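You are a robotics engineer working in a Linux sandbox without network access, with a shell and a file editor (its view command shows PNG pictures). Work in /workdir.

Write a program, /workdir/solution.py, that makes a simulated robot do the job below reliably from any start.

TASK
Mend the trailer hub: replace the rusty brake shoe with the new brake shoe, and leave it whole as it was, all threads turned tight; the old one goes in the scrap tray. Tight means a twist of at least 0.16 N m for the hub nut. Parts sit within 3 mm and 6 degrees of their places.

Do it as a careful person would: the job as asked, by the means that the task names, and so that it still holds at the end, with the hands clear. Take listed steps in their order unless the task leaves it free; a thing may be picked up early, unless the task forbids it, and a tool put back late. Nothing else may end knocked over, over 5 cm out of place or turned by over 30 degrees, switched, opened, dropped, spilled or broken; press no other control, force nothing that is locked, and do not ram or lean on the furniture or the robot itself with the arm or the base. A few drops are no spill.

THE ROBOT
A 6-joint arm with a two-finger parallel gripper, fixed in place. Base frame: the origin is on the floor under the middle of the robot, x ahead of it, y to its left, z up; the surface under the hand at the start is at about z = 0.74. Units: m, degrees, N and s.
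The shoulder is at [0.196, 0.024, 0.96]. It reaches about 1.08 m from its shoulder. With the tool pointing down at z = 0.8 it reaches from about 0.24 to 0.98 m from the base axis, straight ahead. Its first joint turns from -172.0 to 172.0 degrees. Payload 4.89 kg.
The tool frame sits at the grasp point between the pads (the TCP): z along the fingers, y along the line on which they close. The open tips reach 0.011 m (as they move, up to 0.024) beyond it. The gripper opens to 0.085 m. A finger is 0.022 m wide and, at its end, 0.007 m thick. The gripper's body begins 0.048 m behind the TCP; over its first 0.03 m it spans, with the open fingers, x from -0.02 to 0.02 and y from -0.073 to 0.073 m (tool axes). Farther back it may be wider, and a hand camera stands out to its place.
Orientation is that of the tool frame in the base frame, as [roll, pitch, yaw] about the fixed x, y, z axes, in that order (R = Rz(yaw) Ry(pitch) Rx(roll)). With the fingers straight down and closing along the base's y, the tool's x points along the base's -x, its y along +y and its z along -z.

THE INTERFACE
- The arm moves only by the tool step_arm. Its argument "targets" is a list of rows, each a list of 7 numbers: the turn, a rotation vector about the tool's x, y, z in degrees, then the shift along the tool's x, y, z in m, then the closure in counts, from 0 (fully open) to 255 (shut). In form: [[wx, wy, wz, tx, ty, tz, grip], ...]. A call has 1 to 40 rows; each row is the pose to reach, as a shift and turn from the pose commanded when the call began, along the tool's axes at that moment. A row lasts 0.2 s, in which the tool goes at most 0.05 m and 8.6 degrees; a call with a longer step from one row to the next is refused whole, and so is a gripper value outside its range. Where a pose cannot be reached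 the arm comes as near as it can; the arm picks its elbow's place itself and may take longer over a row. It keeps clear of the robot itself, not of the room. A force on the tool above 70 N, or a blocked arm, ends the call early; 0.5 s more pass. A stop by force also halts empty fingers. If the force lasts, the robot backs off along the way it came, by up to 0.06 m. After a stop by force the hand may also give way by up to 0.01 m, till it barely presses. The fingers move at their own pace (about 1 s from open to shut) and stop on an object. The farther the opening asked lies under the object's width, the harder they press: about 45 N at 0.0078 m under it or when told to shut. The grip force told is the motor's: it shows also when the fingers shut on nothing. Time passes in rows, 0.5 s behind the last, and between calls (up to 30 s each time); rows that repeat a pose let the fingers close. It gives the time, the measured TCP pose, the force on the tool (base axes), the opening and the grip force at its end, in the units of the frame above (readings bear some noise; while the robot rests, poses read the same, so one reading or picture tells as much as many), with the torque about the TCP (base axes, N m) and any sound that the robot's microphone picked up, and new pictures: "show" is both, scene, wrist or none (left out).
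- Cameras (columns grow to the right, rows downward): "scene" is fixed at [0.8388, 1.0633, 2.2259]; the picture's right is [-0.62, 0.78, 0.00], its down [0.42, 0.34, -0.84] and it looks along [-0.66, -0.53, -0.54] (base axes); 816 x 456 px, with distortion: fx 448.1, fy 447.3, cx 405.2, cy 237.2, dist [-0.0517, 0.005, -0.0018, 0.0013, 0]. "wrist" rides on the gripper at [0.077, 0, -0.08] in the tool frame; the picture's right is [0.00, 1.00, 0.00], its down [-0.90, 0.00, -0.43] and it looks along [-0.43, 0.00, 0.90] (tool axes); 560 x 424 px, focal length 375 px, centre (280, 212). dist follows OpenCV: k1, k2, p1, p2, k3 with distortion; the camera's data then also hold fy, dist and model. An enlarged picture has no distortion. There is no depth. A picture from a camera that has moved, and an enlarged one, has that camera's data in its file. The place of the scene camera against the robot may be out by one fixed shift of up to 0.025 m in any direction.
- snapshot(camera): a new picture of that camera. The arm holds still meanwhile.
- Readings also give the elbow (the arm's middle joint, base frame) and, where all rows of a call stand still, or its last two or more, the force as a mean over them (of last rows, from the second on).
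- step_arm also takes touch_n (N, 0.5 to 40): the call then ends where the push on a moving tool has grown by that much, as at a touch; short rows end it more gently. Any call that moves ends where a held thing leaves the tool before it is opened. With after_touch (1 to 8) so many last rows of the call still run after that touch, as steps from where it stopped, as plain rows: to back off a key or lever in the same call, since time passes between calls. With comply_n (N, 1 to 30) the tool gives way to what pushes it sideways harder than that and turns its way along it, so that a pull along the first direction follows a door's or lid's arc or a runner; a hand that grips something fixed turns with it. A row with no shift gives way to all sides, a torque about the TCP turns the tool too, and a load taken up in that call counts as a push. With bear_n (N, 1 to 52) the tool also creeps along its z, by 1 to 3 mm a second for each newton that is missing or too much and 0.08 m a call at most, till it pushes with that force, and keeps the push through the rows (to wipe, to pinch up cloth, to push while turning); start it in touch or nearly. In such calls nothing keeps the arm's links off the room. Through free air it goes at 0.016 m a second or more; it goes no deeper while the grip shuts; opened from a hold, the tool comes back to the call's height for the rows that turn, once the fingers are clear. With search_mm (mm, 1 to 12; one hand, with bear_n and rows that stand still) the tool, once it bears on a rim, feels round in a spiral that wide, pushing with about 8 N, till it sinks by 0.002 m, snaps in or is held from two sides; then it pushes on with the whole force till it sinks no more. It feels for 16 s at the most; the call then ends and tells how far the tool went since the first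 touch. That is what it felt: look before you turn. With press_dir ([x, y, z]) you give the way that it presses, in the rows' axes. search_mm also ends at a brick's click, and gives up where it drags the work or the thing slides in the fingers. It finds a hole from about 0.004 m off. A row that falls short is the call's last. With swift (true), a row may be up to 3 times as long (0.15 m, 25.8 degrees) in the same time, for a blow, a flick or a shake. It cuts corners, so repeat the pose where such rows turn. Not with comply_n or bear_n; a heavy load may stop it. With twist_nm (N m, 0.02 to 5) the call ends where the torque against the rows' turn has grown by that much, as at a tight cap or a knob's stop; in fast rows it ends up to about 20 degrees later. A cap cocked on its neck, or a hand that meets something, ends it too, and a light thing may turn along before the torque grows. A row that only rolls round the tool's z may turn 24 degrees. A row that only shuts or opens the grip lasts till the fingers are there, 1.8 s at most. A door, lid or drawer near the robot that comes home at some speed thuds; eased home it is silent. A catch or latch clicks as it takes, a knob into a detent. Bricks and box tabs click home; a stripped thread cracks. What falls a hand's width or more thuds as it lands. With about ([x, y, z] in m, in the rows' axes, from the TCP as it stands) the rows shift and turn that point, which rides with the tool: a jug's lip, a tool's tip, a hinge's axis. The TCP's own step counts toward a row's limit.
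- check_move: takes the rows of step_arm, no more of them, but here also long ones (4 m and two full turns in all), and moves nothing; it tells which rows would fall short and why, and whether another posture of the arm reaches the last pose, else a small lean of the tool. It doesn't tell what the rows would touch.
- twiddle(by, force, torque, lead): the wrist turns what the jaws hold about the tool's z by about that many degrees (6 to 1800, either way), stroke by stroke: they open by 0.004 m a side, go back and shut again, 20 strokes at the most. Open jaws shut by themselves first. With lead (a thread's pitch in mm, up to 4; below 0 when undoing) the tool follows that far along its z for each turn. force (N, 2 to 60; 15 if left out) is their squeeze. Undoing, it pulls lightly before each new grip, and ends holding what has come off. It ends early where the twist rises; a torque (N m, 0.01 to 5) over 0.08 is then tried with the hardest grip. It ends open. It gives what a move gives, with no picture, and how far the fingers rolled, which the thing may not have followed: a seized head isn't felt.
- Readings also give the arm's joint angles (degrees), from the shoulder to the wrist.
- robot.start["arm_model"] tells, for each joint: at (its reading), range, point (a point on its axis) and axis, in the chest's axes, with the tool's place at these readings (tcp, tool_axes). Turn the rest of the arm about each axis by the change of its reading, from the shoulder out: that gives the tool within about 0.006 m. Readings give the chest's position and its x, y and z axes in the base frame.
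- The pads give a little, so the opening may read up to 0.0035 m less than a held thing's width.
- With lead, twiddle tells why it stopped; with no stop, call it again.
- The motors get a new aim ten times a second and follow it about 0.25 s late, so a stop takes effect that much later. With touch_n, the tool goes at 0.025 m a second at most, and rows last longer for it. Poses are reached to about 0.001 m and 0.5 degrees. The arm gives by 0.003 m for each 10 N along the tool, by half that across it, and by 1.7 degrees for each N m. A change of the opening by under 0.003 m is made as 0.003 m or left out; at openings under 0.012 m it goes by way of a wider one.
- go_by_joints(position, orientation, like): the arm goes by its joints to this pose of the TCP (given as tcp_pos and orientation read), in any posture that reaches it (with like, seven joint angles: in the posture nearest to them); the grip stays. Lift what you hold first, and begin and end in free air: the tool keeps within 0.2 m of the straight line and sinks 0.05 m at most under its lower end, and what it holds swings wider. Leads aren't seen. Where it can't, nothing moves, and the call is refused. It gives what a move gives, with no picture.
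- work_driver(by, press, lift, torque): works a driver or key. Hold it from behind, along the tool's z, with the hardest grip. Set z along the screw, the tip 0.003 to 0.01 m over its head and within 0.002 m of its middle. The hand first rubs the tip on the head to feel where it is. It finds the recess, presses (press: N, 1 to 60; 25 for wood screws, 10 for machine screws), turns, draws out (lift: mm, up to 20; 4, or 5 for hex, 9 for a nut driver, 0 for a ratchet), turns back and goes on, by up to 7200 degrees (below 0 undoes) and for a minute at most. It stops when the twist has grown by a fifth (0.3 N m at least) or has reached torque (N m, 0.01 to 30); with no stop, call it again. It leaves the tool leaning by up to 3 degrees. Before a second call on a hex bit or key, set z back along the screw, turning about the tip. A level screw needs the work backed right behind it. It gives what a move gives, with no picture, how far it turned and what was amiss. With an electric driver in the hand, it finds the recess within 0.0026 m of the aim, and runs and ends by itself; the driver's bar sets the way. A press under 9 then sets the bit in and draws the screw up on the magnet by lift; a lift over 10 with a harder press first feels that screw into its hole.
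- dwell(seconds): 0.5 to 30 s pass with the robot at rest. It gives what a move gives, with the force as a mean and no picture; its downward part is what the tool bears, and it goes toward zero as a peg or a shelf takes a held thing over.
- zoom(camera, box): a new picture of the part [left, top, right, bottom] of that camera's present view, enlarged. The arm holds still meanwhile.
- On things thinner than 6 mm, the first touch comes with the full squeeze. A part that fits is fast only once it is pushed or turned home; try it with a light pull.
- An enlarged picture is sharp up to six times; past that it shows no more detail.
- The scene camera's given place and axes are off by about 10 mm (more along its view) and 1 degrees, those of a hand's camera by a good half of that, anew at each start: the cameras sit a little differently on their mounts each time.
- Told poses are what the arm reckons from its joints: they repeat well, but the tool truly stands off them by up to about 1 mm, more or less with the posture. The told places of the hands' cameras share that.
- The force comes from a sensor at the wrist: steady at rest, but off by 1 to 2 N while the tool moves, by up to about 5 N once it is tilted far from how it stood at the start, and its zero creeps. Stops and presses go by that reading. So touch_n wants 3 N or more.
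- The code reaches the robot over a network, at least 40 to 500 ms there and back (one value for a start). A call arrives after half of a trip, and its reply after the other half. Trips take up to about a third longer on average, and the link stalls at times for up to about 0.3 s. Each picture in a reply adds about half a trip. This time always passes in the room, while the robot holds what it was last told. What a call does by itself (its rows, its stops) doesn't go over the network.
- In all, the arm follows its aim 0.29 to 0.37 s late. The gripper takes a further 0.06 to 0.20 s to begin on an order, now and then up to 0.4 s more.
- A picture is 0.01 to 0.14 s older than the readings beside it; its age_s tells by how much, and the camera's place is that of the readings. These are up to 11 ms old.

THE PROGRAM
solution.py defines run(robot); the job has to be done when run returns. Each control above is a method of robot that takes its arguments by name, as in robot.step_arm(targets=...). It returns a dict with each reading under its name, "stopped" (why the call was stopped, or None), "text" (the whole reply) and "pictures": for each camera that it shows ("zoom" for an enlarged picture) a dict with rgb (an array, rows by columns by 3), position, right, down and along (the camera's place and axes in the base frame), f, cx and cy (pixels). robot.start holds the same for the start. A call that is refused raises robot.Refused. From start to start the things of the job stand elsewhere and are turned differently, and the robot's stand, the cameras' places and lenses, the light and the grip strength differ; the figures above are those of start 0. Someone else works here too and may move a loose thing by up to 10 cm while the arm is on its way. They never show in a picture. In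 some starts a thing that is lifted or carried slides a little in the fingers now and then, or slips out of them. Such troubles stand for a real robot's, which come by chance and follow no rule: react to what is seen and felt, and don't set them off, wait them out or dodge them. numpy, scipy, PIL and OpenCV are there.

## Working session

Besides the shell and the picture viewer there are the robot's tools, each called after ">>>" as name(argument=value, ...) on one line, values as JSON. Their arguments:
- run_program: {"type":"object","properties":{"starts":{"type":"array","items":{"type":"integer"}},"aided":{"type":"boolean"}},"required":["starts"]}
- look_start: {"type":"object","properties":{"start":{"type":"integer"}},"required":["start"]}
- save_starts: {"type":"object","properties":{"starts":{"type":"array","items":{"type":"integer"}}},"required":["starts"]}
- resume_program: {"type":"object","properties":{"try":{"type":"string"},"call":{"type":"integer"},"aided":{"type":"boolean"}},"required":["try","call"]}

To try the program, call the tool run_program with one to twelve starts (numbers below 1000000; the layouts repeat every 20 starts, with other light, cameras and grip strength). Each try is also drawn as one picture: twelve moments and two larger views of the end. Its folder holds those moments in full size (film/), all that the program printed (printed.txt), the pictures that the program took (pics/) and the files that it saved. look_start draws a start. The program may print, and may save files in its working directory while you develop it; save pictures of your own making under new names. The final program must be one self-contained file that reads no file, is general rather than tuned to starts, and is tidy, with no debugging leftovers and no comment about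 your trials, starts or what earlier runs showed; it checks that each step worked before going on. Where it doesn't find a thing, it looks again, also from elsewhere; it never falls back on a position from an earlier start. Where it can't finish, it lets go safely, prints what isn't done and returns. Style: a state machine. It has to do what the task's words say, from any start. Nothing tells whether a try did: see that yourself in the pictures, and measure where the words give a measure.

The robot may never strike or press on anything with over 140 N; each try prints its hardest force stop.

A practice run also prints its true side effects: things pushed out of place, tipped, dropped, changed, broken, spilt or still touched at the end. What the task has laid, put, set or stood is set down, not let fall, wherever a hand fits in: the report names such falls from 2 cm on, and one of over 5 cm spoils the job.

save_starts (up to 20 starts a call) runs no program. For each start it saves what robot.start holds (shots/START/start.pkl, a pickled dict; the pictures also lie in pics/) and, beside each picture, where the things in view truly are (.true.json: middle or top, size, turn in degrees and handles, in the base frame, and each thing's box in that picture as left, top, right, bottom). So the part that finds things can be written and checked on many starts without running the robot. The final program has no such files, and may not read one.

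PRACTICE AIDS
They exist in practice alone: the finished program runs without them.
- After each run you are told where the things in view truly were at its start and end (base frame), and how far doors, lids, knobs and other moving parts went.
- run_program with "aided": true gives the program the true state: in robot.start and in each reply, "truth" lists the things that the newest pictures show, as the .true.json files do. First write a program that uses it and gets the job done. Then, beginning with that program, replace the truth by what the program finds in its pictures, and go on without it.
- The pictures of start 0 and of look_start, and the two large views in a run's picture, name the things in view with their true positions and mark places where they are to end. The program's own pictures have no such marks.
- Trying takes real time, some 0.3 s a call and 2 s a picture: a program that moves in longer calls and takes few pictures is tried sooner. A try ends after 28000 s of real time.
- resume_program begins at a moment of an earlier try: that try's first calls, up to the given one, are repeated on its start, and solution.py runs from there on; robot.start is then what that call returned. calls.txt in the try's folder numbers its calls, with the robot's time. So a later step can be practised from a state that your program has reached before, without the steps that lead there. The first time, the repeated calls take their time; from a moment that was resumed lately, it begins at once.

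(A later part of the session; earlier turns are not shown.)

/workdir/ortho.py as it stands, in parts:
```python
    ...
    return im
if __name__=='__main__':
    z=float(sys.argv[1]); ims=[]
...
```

View /workdir/m.png

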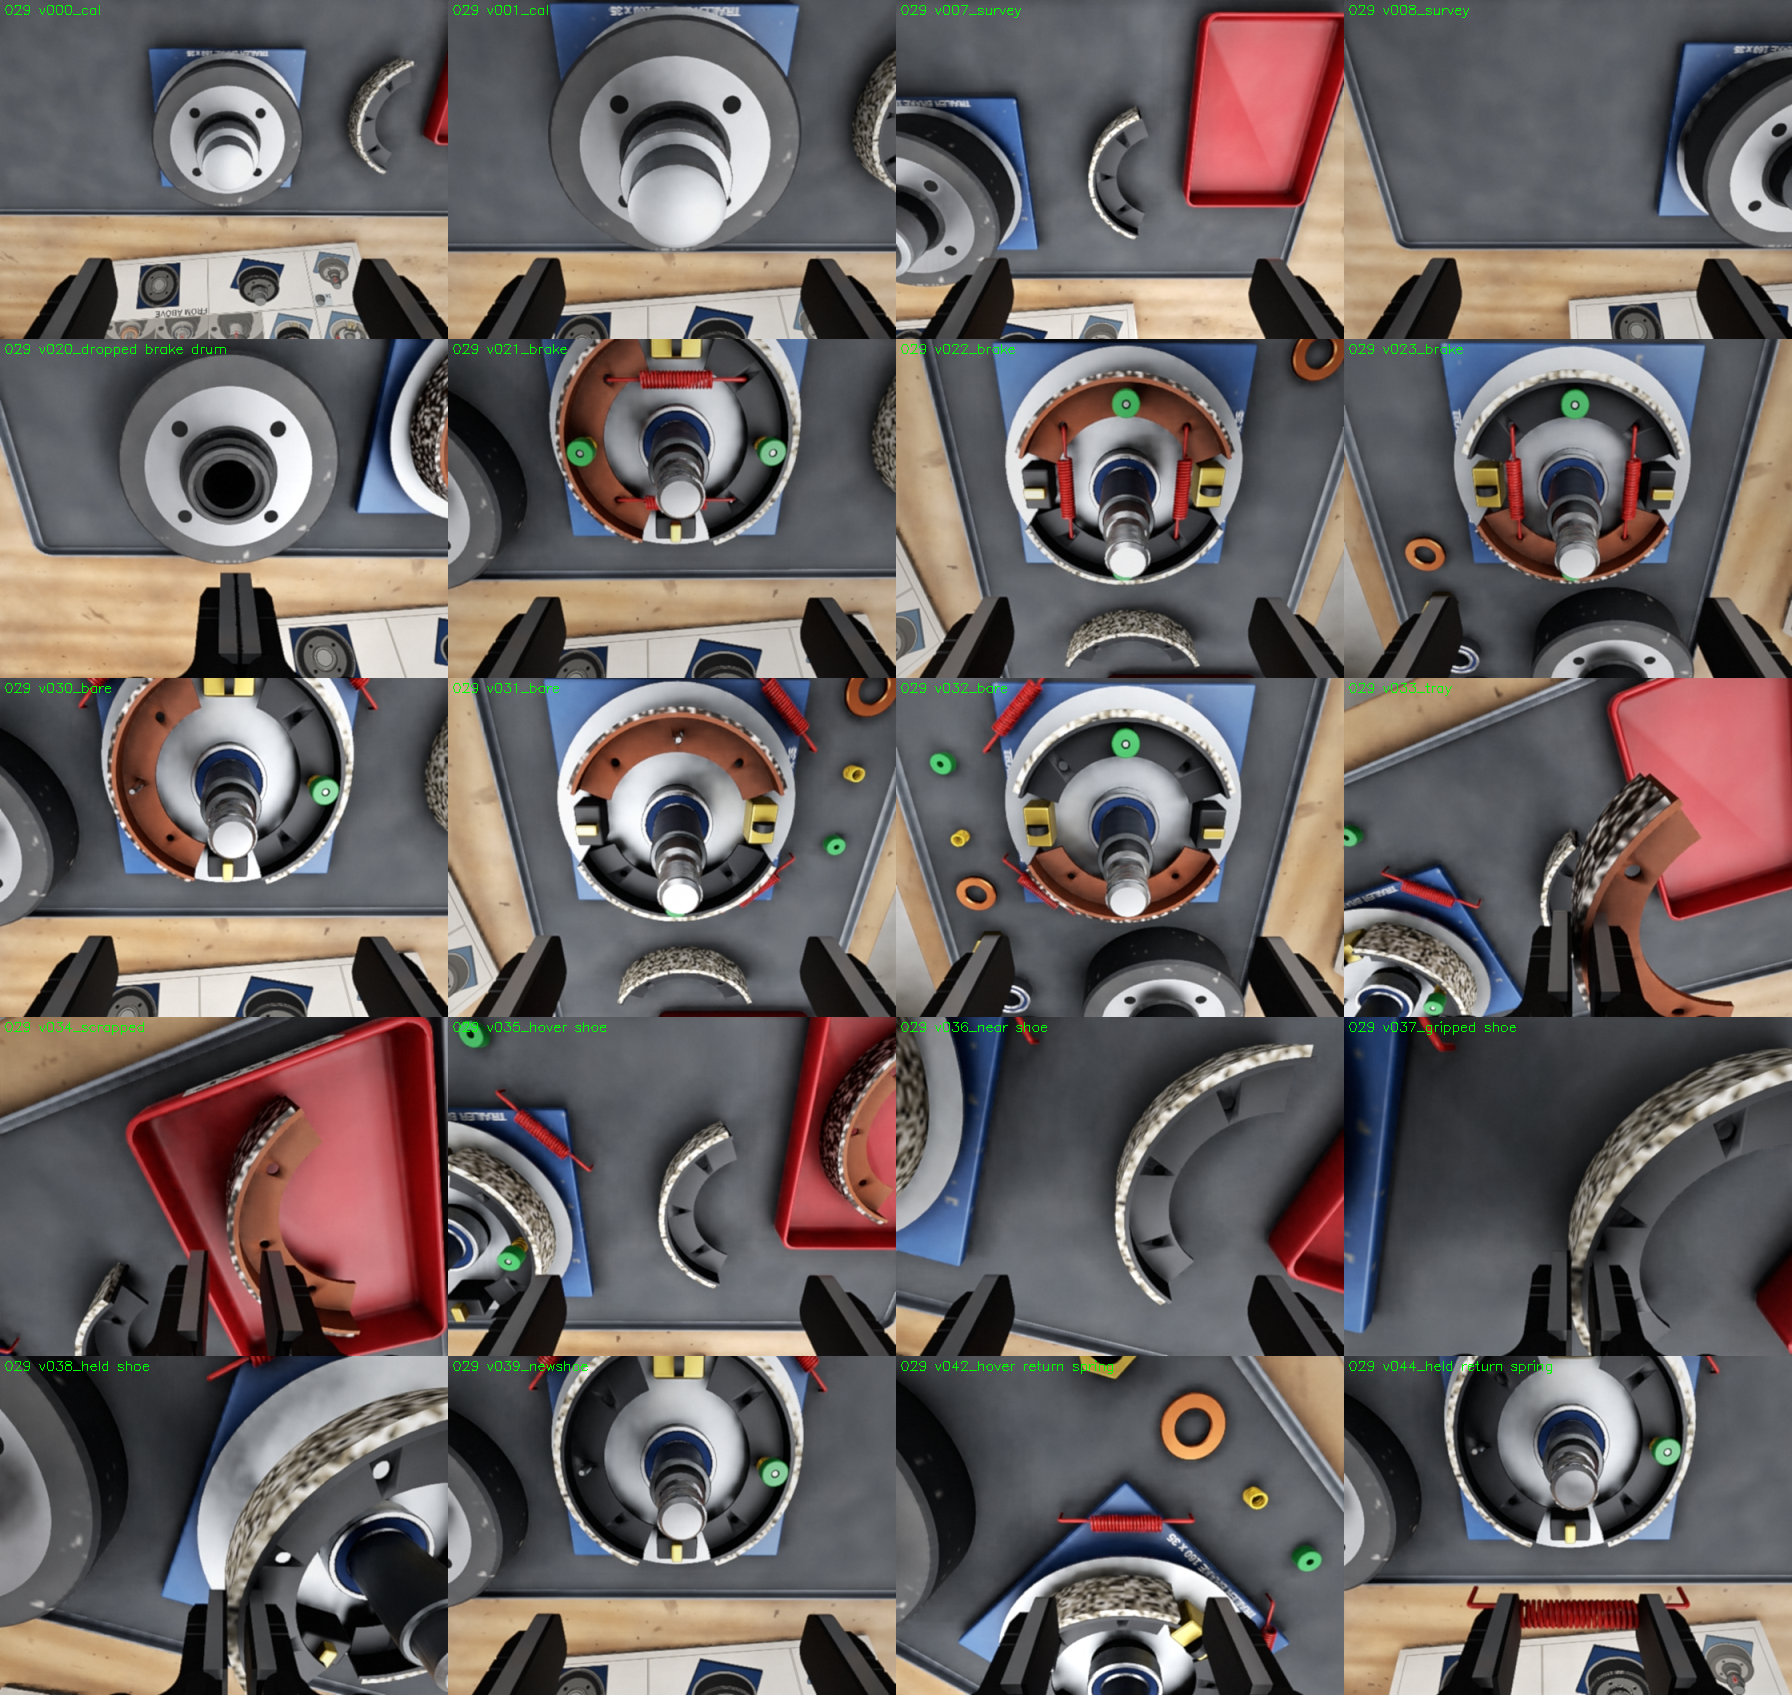

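View /workdir/m0.png

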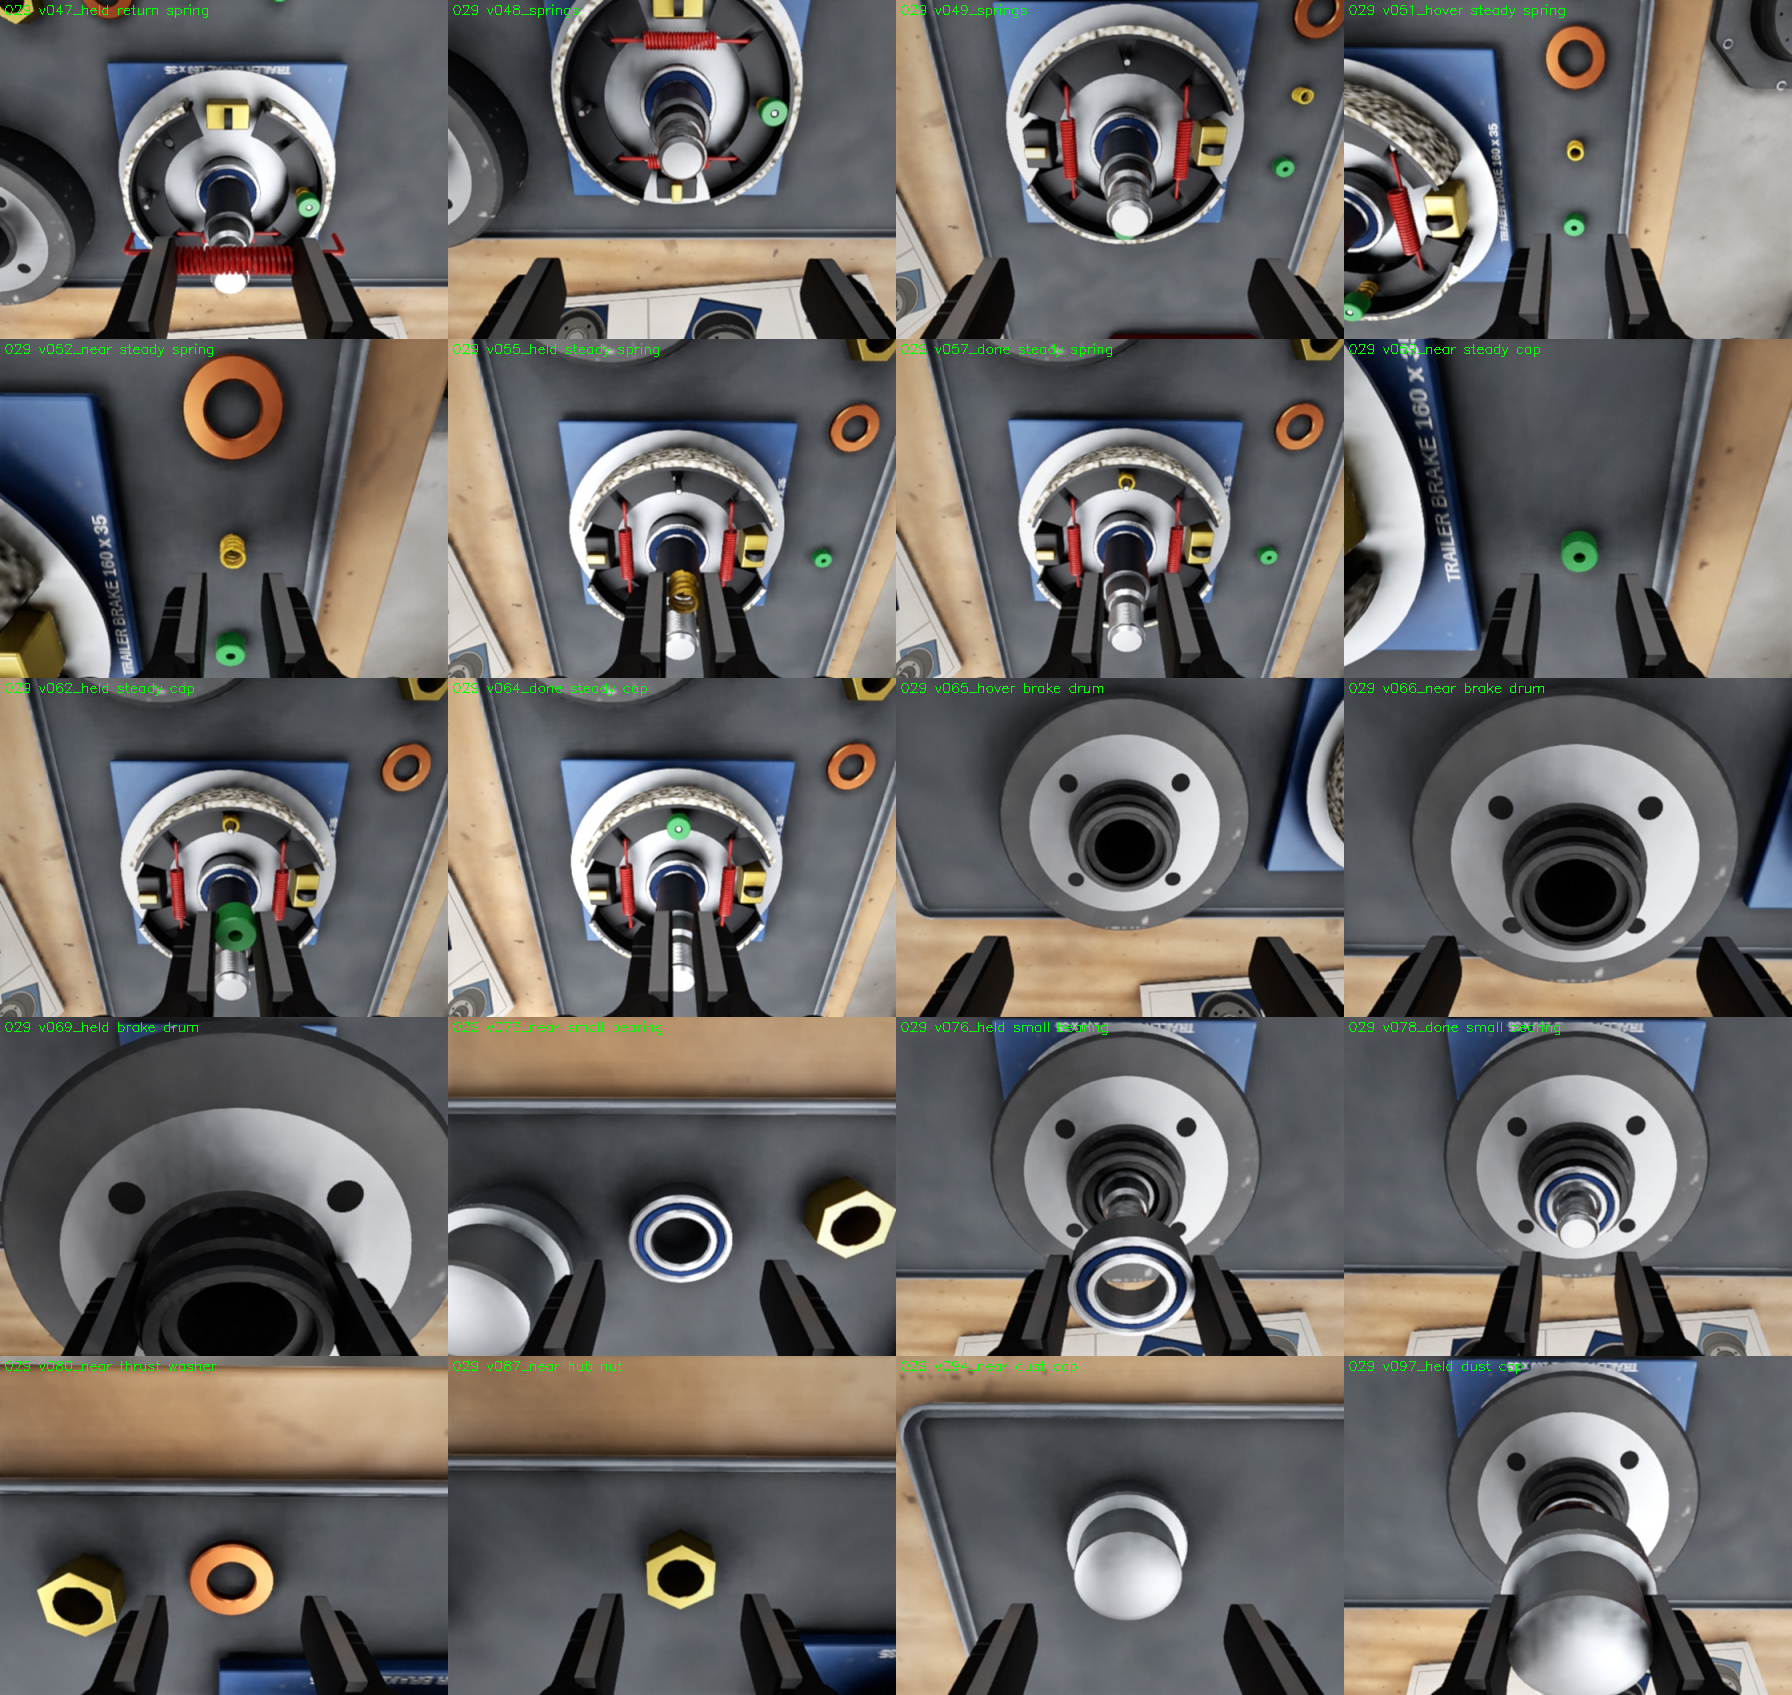

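```bash
cd /workdir; cat > t1.py <<'EOF'
import pickle,glob,cv2,numpy as np
from scipy.optimize import least_squares
from scipy.spatial.transform import Rotation as Rot
for d in ('029_start1','029_start14'):
    for tag,name in (('near hub nut','hub nut'),('held hub nut','hub nut'),('near thrust','thrust washer'),('held thrust','thrust washer'),('near steady spring','steady spring'),('held steady spring','steady spring'),('near steady cap','steady cap'),('held steady cap','steady cap'),('hover return','return spring'),('near small','small bearing'),('held small','small bearing'),('bare','rusty brake shoe'),('survey','scrap tray'),('cal','stub axle stand')):
        f=sorted(glob.glob(f'runs/{d}/v*_{tag}*.pkl'))[0]; p,l,t=pickle.load(open(f,'rb'))
        o=[o for o in t if o['name']==name][0]; b=[int(x) for x in o['box']]
        rgb=p['rgb'].astype('f4'); s=cv2.cvtColor(rgb/255,cv2.COLOR_RGB2HSV)[...,1]; g=np.median(rgb[(s<.3)&(rgb.max(2)>50)&(rgb.max(2)<230)]/rgb[(s<.3)&(rgb.max(2)>50)&(rgb.max(2)<230)].mean(1,keepdims=True),0)
        h=cv2.cvtColor(rgb/g/255,cv2.COLOR_RGB2HSV)[b[1]:b[3],b[0]:b[2]].reshape(-1,3); m=(h[:,1]>.35)&(h[:,2]>.12); h=h[m]; h[:,0]=(h[:,0]+60)%360-60
        print(d[-2:],tag.ljust(20),g.round(2),np.percentile(h[:,0],[5,25,50,75,95]).round(),np.percentile(h[:,1],[10,50,90]).round(2),np.percentile(h[:,2],[10,50,90]).round(2))
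# drum geometry by bundle adjustment on holes + annulus edge
def proj(p,X): d=X-p['position']; z=d@p['along']; return np.stack([p['cx']+p['f']*(d@p['right'])/z-.5,p['cy']+p['f']*(d@p['down'])/z-.5],-1)
for d in ('029_start1','029_start14'):
    obs=[]
    for f in sorted(glob.glob(f'runs/{d}/v*_cal.pkl')+glob.glob(f'runs/{d}/v*_seat [ths]*.pkl')[:3]):
        p,l,t=pickle.load(open(f,'rb')); o=[o for o in t if o['name']=='stub axle stand'][0]; H=np.array(o['centre']); U=o['yaw']
        if 'steady' in f: continue
        g=cv2.cvtColor(p['rgb'],cv2.COLOR_RGB2GRAY); R=Rot.from_euler('xyz',l['orientation'],degrees=True).as_matrix()
        for k in range(4):
            a=np.radians(U+45+90*k); q=proj(p,np.array([H[0]+.05*np.cos(a),H[1]+.05*np.sin(a),.822])); x,y=q.astype(int)
            if x<30 or y<30 or x>530 or y>394: continue
            w=g[y-28:y+29,x-28:x+29]; th=(np.percentile(w,75)+w.min())/2; n,lab,st,c=cv2.connectedComponentsWithStats((w<th).astype('u1'))
            for i in range(1,n):
                if st[i,4]>40 and st[i,0]>0 and st[i,1]>0 and st[i,0]+st[i,2]<57 and st[i,1]+st[i,3]<57 and st[i,4]>.7*st[i,2]*st[i,3] and abs(st[i,2]-st[i,3])<.25*st[i,2]: obs.append((p,R,np.array(l['tcp_pos']),k,c[i]+[x-28,y-28],st[i,4]))
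    def res(x):
        r=[]
        for p,R,T,k,q,_ in obs:
            Q=R@Rot.from_rotvec(x[3:6]).as_matrix()@R.T; pp=dict(p,position=p['position']+R@x[:3],right=Q@p['right'],down=Q@p['down'],along=Q@p['along'])
            a=np.radians(U+45+90*k+x[9]); r+=list(proj(pp,np.array([H[0]+x[6]+x[10]*np.cos(a),H[1]+x[7]+x[10]*np.sin(a),.822+x[8]]))-q)
        return np.r_[r,x[8]*1e4]
    s=least_squares(res,np.r_[np.zeros(10),.05],x_scale=[.001]*3+[.01]*3+[.001]*3+[1,.001],loss='soft_l1')
    print(len(obs),(s.x[:3]*1000).round(1),np.degrees(s.x[3:6]).round(2),(s.x[6:9]*1000).round(1),s.x[9:].round(4),'rms',s.fun.std().round(2))
    p,R,T=obs[0][:3]; print((p['position']-T)@R,p['f'],p['cx'],p['cy'],p.keys())
EOF
python t1.py
```

```text
Traceback (most recent call last):
  File "/workdir/t1.py", line 7, in <module>
    o=[o for o in t if o['name']==name][0]; b=[int(x) for x in o['box']]
                                                               ~^^^^^^^
KeyError: 'box'
```

```bash
cd /workdir; python - <<'EOF'
import pickle,glob
p,l,t=pickle.load(open('runs/029_start1/v021_brake.pkl','rb'))
for o in t: print(o)
print({k:v for k,v in p.items() if k!='rgb'})
EOF
```

```text
{'name': 'brake shoe', 'centre': [0.699, -0.249, 0.791], 'size': [0.061, 0.148, 0.033], 'yaw': 45.0, 'tilt': 0, 'foot_top_z': [0.775, 0.808]}
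{'name': 'steady spring', 'centre': [0.707, -0.24, 0.799], 'size': [0.013, 0.013, 0.013], 'yaw': -135.0, 'tilt': 0, 'foot_top_z': [0.793, 0.806]}
{'name': 'return spring', 'centre': [0.636, -0.253, 0.794], 'size': [0.089, 0.011, 0.021], 'yaw': -135.0, 'tilt': 0, 'foot_top_z': [0.783, 0.804]}
{'name': 'brake shoe', 'centre': [0.726, -0.084, 0.761], 'size': [0.061, 0.148, 0.033], 'yaw': -101.0, 'tilt': 0, 'foot_top_z': [0.745, 0.778]}
{'name': 'steady spring', 'centre': [0.622, -0.325, 0.799], 'size': [0.013, 0.013, 0.013], 'yaw': -135.0, 'tilt': 0, 'foot_top_z': [0.793, 0.806]}
{'name': 'return spring', 'centre': [0.694, -0.312, 0.794], 'size': [0.089, 0.011, 0.021], 'yaw': -135.0, 'tilt': 0, 'foot_top_z': [0.783, 0.804]}
{'name': 'large bearing', 'centre': [0.664, -0.282, 0.79], 'size': [0.052, 0.052, 0.015], 'yaw': -135.0, 'tilt': 0, 'foot_top_z': [0.783, 0.798]}
{'name': 'spacer tube', 'centre': [0.664, -0.282, 0.823], 'size': [0.033, 0.033, 0.05], 'yaw': -135.0, 'tilt': 0, 'foot_top_z': [0.798, 0.848]}
{'name': 'brake drum', 'centre': [0.542, -0.471, 0.783], 'size': [0.172, 0.172, 0.077], 'yaw': -135.0, 'tilt': 0, 'foot_top_z': [0.745, 0.822]}
{'name': 'small bearing', 'centre': [0.411, -0.354, 0.752], 'size': [0.047, 0.047, 0.015], 'yaw': -135.0, 'tilt': 0, 'foot_top_z': [0.745, 0.76]}
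{'name': 'thrust washer', 'centre': [0.499, -0.244, 0.748], 'size': [0.038, 0.038, 0.006], 'yaw': -135.0, 'tilt': 0, 'foot_top_z': [0.745, 0.751]}
{'name': 'steady cap', 'centre': [0.707, -0.24, 0.812], 'size': [0.016, 0.016, 0.01], 'yaw': -135.0, 'tilt': 0, 'foot_top_z': [0.807, 0.817]}
{'name': 'steady cap', 'centre': [0.622, -0.325, 0.812], 'size': [0.016, 0.016, 0.01], 'yaw': -135.0, 'tilt': 0, 'foot_top_z': [0.807, 0.817]}
{'name': 'hub nut', 'centre': [0.457, -0.293, 0.753], 'size': [0.03, 0.035, 0.016], 'yaw': 105.0, 'tilt': 0, 'foot_top_z': [0.745, 0.761]}
{'name': 'dust cap', 'centre': [0.355, -0.41, 0.769], 'size': [0.064, 0.064, 0.048], 'yaw': -141.0, 'tilt': 0, 'foot_top_z': [0.745, 0.792]}
{'name': 'rusty brake shoe', 'centre': [0.631, -0.316, 0.791], 'size': [0.061, 0.148, 0.033], 'yaw': -135.0, 'tilt': 0, 'foot_top_z': [0.775, 0.808]}
{'position': array([ 0.6322, -0.2501,  1.0107]), 'right': array([0.7126, 0.7016, 0.0023]), 'down': array([ 0.634 , -0.6454,  0.4261]), 'along': array([ 0.3004, -0.3021, -0.9047]), 'f': 375.3, 'cx': 280.0, 'cy': 212.0, 'age_s': 0.098}
```

```bash
cd /workdir; python - <<'EOF'
s=open('t1.py').read()
s=s.replace("o=[o for o in t if o['name']==name][0]; b=[int(x) for x in o['box']]","""o=min([o for o in t if o['name']==name],key=lambda o:np.linalg.norm(np.array(o['centre'])-l['tcp_pos'])); dd=np.array(o['centre'])-p['position']; z=dd@p['along']; u=280+375*(dd@p['right'])/z; v=212+375*(dd@p['down'])/z; r=375*min(o['size'][:2])*.55/z; b=[int(max(0,x)) for x in (u-r,v-r,u+r,v+r)]""")
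open('t1.py','w').write(s)
EOF
python t1.py
```

```text
t1 near hub nut         [0.9 1.  1.1] [41. 43. 44. 45. 47.] [0.5  0.61 0.82] [0.13 0.82 0.97]
t1 held hub nut         [0.91 1.   1.09] [31. 37. 41. 44. 46.] [0.52 0.78 0.92] [0.18 0.26 0.84]
t1 near thrust          [0.9 1.  1.1] [17. 19. 21. 24. 28.] [0.62 0.72 0.78] [0.41 0.8  0.98]
t1 held thrust          [0.91 1.   1.09] [13. 19. 22. 27. 33.] [0.47 0.69 0.85] [0.21 0.79 1.08]
t1 near steady spring   [0.91 1.   1.09] [35. 40. 42. 43. 45.] [0.63 0.76 0.93] [0.28 0.71 0.91]
t1 held steady spring   [0.91 1.   1.09] [ 33.  38.  39.  41. 219.] [0.66 0.82 1.  ] [0.19 0.38 0.67]
t1 near steady cap      [0.9 1.  1.1] [127. 129. 131. 133. 136.] [0.49 0.56 0.85] [0.27 0.57 0.69]
t1 held steady cap      [0.91 1.   1.09] [126. 129. 131. 133. 220.] [0.48 0.61 0.84] [0.18 0.47 0.55]
t1 hover return         [0.9 1.  1.1] [-16.   1.   2. 217. 234.] [0.52 0.72 0.91] [0.29 0.57 0.91]
t1 near small           [0.9 1.  1.1] [218. 219. 220. 221. 223.] [0.57 0.67 0.8 ] [0.24 0.43 0.56]
t1 held small           [0.91 1.   1.09] [215. 219. 220. 221. 223.] [0.54 0.71 0.85] [0.17 0.31 0.5 ]
t1 bare                 [0.91 1.   1.09] [ 12.  14.  15.  16. 221.] [0.57 0.62 0.78] [0.22 0.41 0.65]
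t1 survey               [0.91 1.   1.09] [-2. -1. -1. -0.  1.] [0.53 0.57 0.83] [0.57 0.88 0.93]
t1 cal                  [0.91 1.   1.09] [ 28.  30. 214. 218. 220.] [0.36 0.43 0.56] [0.35 0.64 0.77]
14 near hub nut         [0.96 0.99 1.05] [41. 44. 47. 48. 49.] [0.49 0.57 0.88] [0.13 0.87 0.94]
14 held hub nut         [0.97 0.99 1.04] [23. 37. 40. 46. 52.] [0.47 0.78 0.89] [0.22 0.3  1.03]
14 near thrust          [0.96 0.99 1.05] [17. 22. 25. 33. 38.] [0.48 0.66 0.79] [0.4  0.95 1.04]
14 held thrust          [0.97 0.99 1.04] [ 14.  20.  24.  31. 221.] [0.44 0.67 0.89] [0.21 0.84 1.03]
14 near steady spring   [0.96 1.   1.05] [37. 42. 43. 44. 46.] [0.64 0.77 0.87] [0.33 0.7  0.84]
14 held steady spring   [0.96 1.   1.04] [ 35.  38.  40.  42. 222.] [0.6  0.78 0.95] [0.24 0.54 0.81]
14 near steady cap      [0.96 1.   1.05] [128. 128. 130. 132. 133.] [0.51 0.59 0.83] [0.32 0.41 0.64]
14 held steady cap      [0.96 1.   1.04] [127. 129. 130. 132. 222.] [0.54 0.7  0.8 ] [0.28 0.41 0.52]
14 hover return         [0.96 0.99 1.05] [-18.   1. 219. 220. 236.] [0.37 0.5  0.92] [0.24 0.47 0.65]
14 near small           [0.96 0.99 1.05] [220. 220. 221. 221. 223.] [0.53 0.68 0.73] [0.25 0.4  0.54]
14 held small           [0.97 0.99 1.03] [ 33. 221. 221. 222. 224.] [0.42 0.72 0.78] [0.17 0.28 0.46]
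14 bare                 [0.97 0.99 1.04] [14. 15. 16. 16. 19.] [0.55 0.62 0.79] [0.24 0.46 0.66]
14 survey               [0.96 0.99 1.04] [-1. -1. -0.  0.  1.] [0.5  0.53 0.74] [0.56 0.91 0.95]
14 cal                  [0.97 1.   1.04] [ 31.  34. 218. 219. 221.] [0.36 0.5  0.57] [0.26 0.44 0.82]
26 [-2.3  7.   9.7] [0.3  0.26 0.14] [ 0.2 -0.1  0. ] [-0.0326  0.05  ] rms 0.19
[ 7.78505782e-02 -7.19788809e-05 -8.01649693e-02] 375.3 280.0 212.0 dict_keys(['position', 'right', 'down', 'along', 'f', 'cx', 'cy', 'age_s', 'rgb'])
27 [ 2.2 -5.  16.1] [-0.19 -0.04 -0.17] [-0.8 -0.7 -0. ] [0.     0.0499] rms 0.24
[ 7.73571172e-02 -3.51657939e-06 -8.02004763e-02] 375.3 280.0 212.0 dict_keys(['position', 'right', 'down', 'along', 'f', 'cx', 'cy', 'age_s', 'rgb'])
```

```bash
mkdir -p /workdir/src; cd /workdir; cat > src/a_base.py <<'EOF'
from dataclasses import dataclass, replace

import cv2
import numpy as np
from scipy.optimize import least_squares
from scipy.spatial.transform import Rotation

UP = np.array([0.0, 0.0, 1.0])


class Trouble(Exception):
    """A step did not work; the part has to be looked at again."""


class GiveUp(Exception):
    """The job cannot be finished."""


# ---------------------------------------------------------------- geometry

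def wrap(angle, period=360.0):
    return (angle + period / 2) % period - period / 2


def polar(radius, angle, z=0.0):
    return np.array([radius * np.cos(np.radians(angle)), radius * np.sin(np.radians(angle)), z])


def heading(vector):
    return float(np.degrees(np.arctan2(vector[1], vector[0])))


def span(a, b):
    """Level distance between points."""
    return np.linalg.norm((np.asarray(a) - b)[..., :2], axis=-1)


def at_height(point, z):
    return np.array([point[0], point[1], z])


def turn(axis, angle):
    return Rotation.from_euler(axis, angle, degrees=True).as_matrix()


def down(yaw, lean=0.0):
    """Fingers down, the camera on the side of yaw; lean swings the fingertips to that side."""
    return turn("z", yaw) @ turn("x", 180) @ turn("y", lean)


@dataclass
class Pose:
    """Where a thing is; match is the share of its outline that the pictures bear out."""
    centre: np.ndarray
    axes: np.ndarray
    match: float = 0.0
    score: float = 0.0

    @property
    def yaw(self):
        return heading(self.axes[:, 0])

    @property
    def tilt(self):
        return float(np.degrees(np.arccos(np.clip(self.axes[2, 2], -1, 1))))

    def point(self, local):
        return self.centre + np.asarray(local) @ self.axes.T

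    def local(self, point):
        return (point - self.centre) @ self.axes


def upright(centre, yaw=0.0):
    return Pose(np.array(centre, float), turn("z", yaw))

EOF
cat > src/b_vision.py <<'EOF'

# ---------------------------------------------------------------- pictures

HUES = {"red": (0, 16), "rust": (15, 10), "copper": (22, 16), "gold": (44, 16), "green": (131, 35), "blue": (219, 25)}


class View:
    """A picture and its camera; mount corrects the camera's told place and axes."""

    def __init__(self, picture, mount=np.zeros(6)):
        self.picture = picture
        self.focal = np.array([picture["f"], picture.get("fy", picture["f"])])
        self.middle = np.array([picture["cx"], picture["cy"]]) - 0.5
        self.size = picture["rgb"].shape[1::-1]
        self.maps = {}
        self.remount(mount)

    def remount(self, mount):
        told = np.array([self.picture[name] for name in ("right", "down", "along")]).T
        self.position = self.picture["position"] + told @ mount[:3]
        self.axes = told @ Rotation.from_rotvec(mount[3:]).as_matrix()

    def project(self, points):
        seen = (points - self.position.astype(points.dtype)) @ self.axes.astype(points.dtype)
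        return seen[..., :2] / np.maximum(seen[..., 2:], 0.01) * self.focal.astype("f4") + self.middle.astype("f4")

    def shows(self, points, border=2):
        pixels = self.project(points)
        return (pixels > border).all(-1) & (pixels < np.subtract(self.size, border + 1)).all(-1)

    def map(self, colour):
        """How much of a colour each pixel has; "light" is plain brightness."""
        if not self.maps:
            rgb = cv2.GaussianBlur(self.picture["rgb"].astype("f4") / 255, (0, 0), 0.6)
            most, least = rgb.max(2), rgb.min(2)
            greys = rgb[(most - least < 0.3 * most) & (most > 0.15) & (most < 0.9)]
            if len(greys) > 1000:
                rgb /= np.median(greys / greys.mean(1, keepdims=True), axis=0)
            self.maps = {"light": rgb.mean(2), "chroma": rgb.max(2) - rgb.min(2),
                         "hue": cv2.cvtColor(rgb, cv2.COLOR_RGB2HSV)[..., 0]}
        if colour not in self.maps:
            hue, width = HUES[colour]
            self.maps[colour] = self.maps["chroma"] * np.clip(1.5 - 1.5 * abs(wrap(self.maps["hue"] - hue)) / width, 0, 1)
        return self.maps[colour]

    def sample(self, colour, points):
        """The colour's amount at a table of points; NaN outside the picture."""
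        pixels = np.ascontiguousarray(self.project(points), "f4")
        return cv2.remap(self.map(colour), pixels, None, cv2.INTER_LINEAR, borderValue=np.nan)


# An outline is a table of edge samples: the point, the way in which the colour
# falls off, the normals of the two faces that meet there, and whether it shows
# only as a silhouette.

def edges(points, outward, face, other=None, silhouette=False):
    columns = np.broadcast_arrays(points, outward, face, face if other is None else other)
    return np.c_[np.hstack(columns), np.full(len(points), silhouette)].astype("f4")


def spokes(count, first=0.0, last=360.0):
    return np.array([polar(1, first + (last - first) * (k + 0.5) / count) for k in range(count)])


def ring(radius, z, count, arc=(0, 360), hole=False, centre=0):
    """A circle on a face that looks up."""
    way = spokes(count, *arc)
    return edges(way * radius + z * UP + centre, -way if hole else way, UP)


def polygon(sides, across, z, count):
    """A regular polygon on a face that looks up, with a flat towards x."""
    half = across / 2 * np.tan(np.pi / sides)
    side = edges(np.array([[across / 2, y, z] for y in np.linspace(-0.85, 0.85, count) * half]), [1, 0, 0], UP)
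    return np.vstack([moved(side, turn("z", 360 * k / sides)) for k in range(sides)])


def cylinder(radius, length, count, levels, ends=True):
    """The silhouette of a cylinder about z."""
    way = spokes(count)
    before, after = way @ turn("z", 180 / count), way @ turn("z", -180 / count)
    parts = [edges(way * radius + z * UP, way, before, after, True)
             for z in (np.arange(levels) + 0.5) / levels * length - length / 2]
    for end in (UP, -UP) if ends else ():
        parts.append(edges(way * radius + end * length / 2, (way + end) / np.sqrt(2), end, way, True))
    return np.vstack(parts)


def moved(outline, axes, shift=0):
    result = outline.copy()
    result[:, :12] = (outline[:, :12].reshape(-1, 3) @ axes.T).reshape(-1, 12)
    result[:, :3] += shift
    return result


def both_faces(*outlines):
    top = np.vstack(outlines)
    return np.vstack([top, moved(top, turn("x", 180))])


def rate(view, colour, outline, centres, axes, probe):
    """Score and match of an outline at many poses, by the fall of colour across its edges."""
    axes = np.asarray(axes, "f4")
    centres = np.asarray(centres, "f4")
    rays = np.einsum("...j,...jk->...k", view.position.astype("f4") - centres, axes)
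    first, second = (rays @ outline[:, k:k + 3].T > (outline[:, :3] * outline[:, k:k + 3]).sum(1) for k in (6, 9))
    live = np.where(outline[:, 12] > 0, first ^ second, first & second)
    used = live.any(0)
    if not used.any():
        return np.zeros(len(centres)), np.zeros(len(centres))
    live, outline = live[:, used], outline[used]
    inner, outer = (view.sample(colour, centres[:, None] + (outline[:, :3] + side * outline[:, 3:6]) @ axes.swapaxes(-1, -2))
                    for side in (-probe, probe))
    fall = np.nan_to_num(inner - outer) * live
    count = np.maximum(live.sum(1), 1)
    return (fall / np.sqrt(abs(fall) + 0.03)).sum(1) / count, (fall > 0.035).sum(1) / count


def fit(views, colour, outline, pose, shift=0.002, rise=0.0, spin=0.0, tilt=0.0, rounds=16):
    """Refines a pose by the cross-entropy method; the spreads say what may change."""
    random = np.random.default_rng(1)
    ray = views[-1].position - pose.centre
    ways = np.array([[1, 0, 0], [0, 1, 0], ray / ray[2]])
    spread = np.r_[shift, shift, rise, np.radians([tilt, tilt, spin])]
    fine = 1.1 * np.linalg.norm(ray) / views[-1].focal[0]

    def judge(steps, probe):
        steps = steps * spread
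        centres = pose.centre + steps[:, :3] @ ways
        axes = Rotation.from_rotvec(steps[:, 3:]).as_matrix() @ pose.axes
        score, match = np.mean([rate(view, colour, outline, centres, axes, probe) for view in views], axis=0)
        return centres, axes, match, score

    mean, cover = np.zeros(6), np.eye(6)
    for probe in np.geomspace(max(fine, min(shift, 0.0015)), fine, rounds):
        steps = mean + random.standard_normal((160, 6)) @ np.linalg.cholesky(cover).T
        steps[0] = mean
        best = steps[np.argsort(-judge(steps, float(probe))[3])[:20]]
        cover = 0.3 * cover + 0.7 * (best - mean).T @ (best - mean) / len(best) + 1e-6 * np.eye(6)
        mean = best.mean(0)
    return Pose(*(value[0] for value in judge(mean[None], float(fine))))


def calibrate(views, marks, poses, start, level):
    """The camera's mount and a fixed thing's pose, from its fitted pose in each view."""
    pixels = [view.project(pose.point(marks)) for view, pose in zip(views, poses)]

    def misses(values):
        points = upright([*values[6:8], level], values[8]).point(marks)
        for view in views:
            view.remount(values[:6])
        return np.r_[np.ravel([view.project(points) - seen for view, seen in zip(views, pixels)]),
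                     values[:3] / 0.02, values[3:6] / 0.03]

    guess = np.r_[start, poses[0].centre[:2], poses[0].yaw]
    found = least_squares(misses, guess, x_scale=[0.001] * 3 + [0.005] * 3 + [0.001, 0.001, 1], loss="soft_l1")
    error = float(np.sqrt(np.mean(misses(found.x) ** 2)))
    return found.x[:6], upright([*found.x[6:8], level], found.x[8]), error

EOF
cat > t2.py <<'EOF'
import pickle,glob,time
exec(open('src/a_base.py').read()+open('src/b_vision.py').read())
def load(d,pat,mount=np.zeros(6)):
    out=[]
    for f in sorted(glob.glob(f'runs/{d}/v*_{pat}.pkl')):
        p,l,t=pickle.load(open(f,'rb')); v=View(p,mount); v.truth=t; v.now=l; v.name=f; out.append(v)
    return out
def tru(v,name,near=None):
    near=v.now['tcp_pos'] if near is None else near
    o=[o for o in v.truth if o['name']==name]
    return min(o,key=lambda o:np.linalg.norm(np.array(o['centre'])-near)) if o else None
def profile(v,colour,c,rs,arc=(0,360)):
    pts=c+rs[:,None,None]*spokes(90,*arc)[None]; return np.nanmedian(v.sample(colour,pts),1)
def edgesof(v,colour,c,r0,r1,arc=(0,360)):
    rs=np.arange(r0,r1,.00005); p=profile(v,colour,c,rs,arc); g=np.gradient(cv2.GaussianBlur(p[None],(0,0),3)[0]); a=abs(g)
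    return [(round(rs[i]*1000,2),round(float(g[i]*20),2)) for i in range(1,len(a)-1) if a[i]>a[i-1] and a[i]>=a[i+1] and a[i]>.2*a.max()]
def drumo(R): return np.vstack([ring(R,0,48)]+[ring(.005,0,10,hole=True,centre=polar(.05,45+90*k)) for k in range(4)])
if __name__=='__main__':
  for d in ('029_start1','029_start14'):
    V=load(d,'cal'); o=tru(V[0],'stub axle stand'); H=np.array(o['centre']); level=.812
    mount=np.zeros(6); marks=np.vstack([spokes(4)*.05,spokes(8)*.062]); hub=upright(at_height(H,level),o['yaw']); R=.0625
    for it in range(3):
        t=time.time(); P=[fit([v],'light',drumo(R),hub,shift=.006 if it==0 else .001,rise=.005 if it==0 else .002,spin=1,rounds=24) for v in V]
        mount,hub,err=calibrate(V,marks,P,mount,level); print(time.time()-t,[round(p.match,2) for p in P],(mount[:3]*1000).round(1),np.degrees(mount[3:]).round(2),((hub.centre-H)*1000).round(1),hub.yaw,err)
        print(' annulus',[edgesof(v,'light',hub.centre,.055,.07) for v in V[:4]],'hole',edgesof(V[1],'light',hub.point(polar(.05,-45)),.002,.008))
    top=fit([V[1],V[2],V[5],V[3],V[4]],'light',ring(.025,0,48),upright(at_height(hub.centre,.893)),shift=.001,rise=.004,rounds=30); print('cap top',top.centre-at_height(hub.centre,0),top.match)
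    print(edgesof(V[1],'light',top.centre,.02,.03))
    print('camera in tool',(V[0].position-V[0].now['tcp_pos'])@Rotation.from_euler('xyz',V[0].now['orientation'],degrees=True).as_matrix())
    B=[v for v in load(d,'brake',mount)]; c=tru(B[0],'steady cap')['centre']
    for c in [o['centre'] for o in B[0].truth if o['name']=='steady cap']:
        q=fit([b for b in B if (np.array(c)-hub.centre)@(b.position-hub.centre)*[1][0]>-1 and span(b.position,c)<.1],'green',np.vstack([cylinder(.008,.01,24,2),ring(.0028,.005,8,hole=True)]),upright(c),shift=.001,rise=.004,rounds=24); print('green',q.centre,c,q.match)
EOF
python t2.py
```

```text
0.5801792144775391 [np.float64(1.0), np.float64(0.75), np.float64(0.76), np.float64(0.95), np.float64(0.94), np.float64(0.73), np.float64(0.74)] [ 6.5 -6.6 23.3] [ 0.37 -0.27  0.15] [ 0.3 -0.2 -4. ] -135.07179705305165 0.6771966880782585
 annulus [[(np.float64(63.0), -0.2)], [(np.float64(63.05), -0.43)], [(np.float64(62.7), -0.34)], [(np.float64(62.9), -0.29)]] hole [(np.float64(5.6), 0.35)]
0.1981661319732666 [np.float64(1.0), np.float64(0.75), np.float64(0.74), np.float64(0.94), np.float64(0.93), np.float64(0.72), np.float64(0.73)] [ 6.6 -6.3 23.4] [ 0.43 -0.29  0.15] [ 0.3 -0.2 -4. ] -135.10054475158208 0.6859402563162658
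 annulus [[(np.float64(62.9), -0.19)], [(np.float64(62.9), -0.47)], [(np.float64(62.65), -0.33)], [(np.float64(62.95), -0.29)]] hole [(np.float64(5.6), 0.33)]
0.1965789794921875 [np.float64(1.0), np.float64(0.75), np.float64(0.74), np.float64(0.94), np.float64(0.93), np.float64(0.72), np.float64(0.72)] [ 6.6 -6.3 23.4] [ 0.44 -0.3   0.16] [ 0.3 -0.2 -4. ] -135.096865720046 0.6784020054647203
 annulus [[(np.float64(62.85), -0.18), (np.float64(63.55), -0.17)], [(np.float64(62.9), -0.47)], [(np.float64(62.6), -0.33)], [(np.float64(62.95), -0.29)]] hole [(np.float64(5.6), 0.34)]
cap top [ 2.18676743e-03 -8.30432315e-04  8.76633152e-01] 0.4333333333333333
[(np.float64(20.35), -0.06), (np.float64(21.6), -0.07), (np.float64(23.1), -0.11), (np.float64(24.65), -0.19), (np.float64(25.45), -0.16), (np.float64(25.9), -0.17), (np.float64(28.3), 0.09)]
camera in tool [ 0.07334196  0.00655658 -0.05631722]
green [ 0.70717488 -0.24165168  0.79782517] [0.707, -0.24, 0.812] 0.9722222222222222
green [ 0.62375556 -0.32459363  0.79533273] [0.622, -0.325, 0.812] 0.8472222222222222
0.5284240245819092 [np.float64(1.0), np.float64(0.74), np.float64(0.72), np.float64(0.94), np.float64(0.99), np.float64(0.7), np.float64(0.81)] [ -4.7 -12.9  27. ] [ 0.18  0.24 -0.27] [-0.8 -0.7 -4. ] -134.9598291366736 0.5621287734839724
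 annulus [[(np.float64(61.6), -0.07), (np.float64(62.25), -0.15), (np.float64(63.3), -0.18), (np.float64(64.8), -0.04)], [(np.float64(62.7), -0.42)], [(np.float64(62.7), -0.3)], [(np.float64(63.05), -0.23)]] hole [(np.float64(5.55), 0.27)]
0.198699951171875 [np.float64(1.0), np.float64(0.73), np.float64(0.72), np.float64(0.92), np.float64(0.99), np.float64(0.72), np.float64(0.78)] [ -4.8 -12.8  27. ] [ 0.18  0.26 -0.27] [-0.8 -0.7 -4. ] -134.96832433489598 0.5627782995945395
 annulus [[(np.float64(61.65), -0.07), (np.float64(62.25), -0.14), (np.float64(63.3), -0.18), (np.float64(64.8), -0.04)], [(np.float64(62.7), -0.43)], [(np.float64(62.65), -0.3)], [(np.float64(63.0), -0.23)]] hole [(np.float64(5.45), 0.27)]
0.20570039749145508 [np.float64(1.0), np.float64(0.74), np.float64(0.72), np.float64(0.92), np.float64(0.99), np.float64(0.72), np.float64(0.78)] [ -4.9 -12.8  27. ] [ 0.18  0.27 -0.25] [-0.8 -0.7 -4. ] -135.01230809908648 0.5699447603976959
 annulus [[(np.float64(61.6), -0.07), (np.float64(62.25), -0.14), (np.float64(63.35), -0.18), (np.float64(64.75), -0.04)], [(np.float64(62.65), -0.43)], [(np.float64(62.65), -0.31)], [(np.float64(63.0), -0.23)]] hole [(np.float64(5.45), 0.27)]
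cap top [2.20934104e-04 4.79001091e-04 8.82303086e-01] 0.3875
[(np.float64(24.1), -0.06), (np.float64(25.45), -0.22), (np.float64(28.0), 0.09), (np.float64(28.35), -0.06), (np.float64(29.05), 0.21)]
camera in tool [ 0.07730157 -0.00485832 -0.05031953]
green [ 0.70596192 -0.38317538  0.79703324] [0.707, -0.381, 0.812] 0.9305555555555556
green [ 0.6229131  -0.46613963  0.79605579] [0.622, -0.466, 0.812] 0.8333333333333333
```

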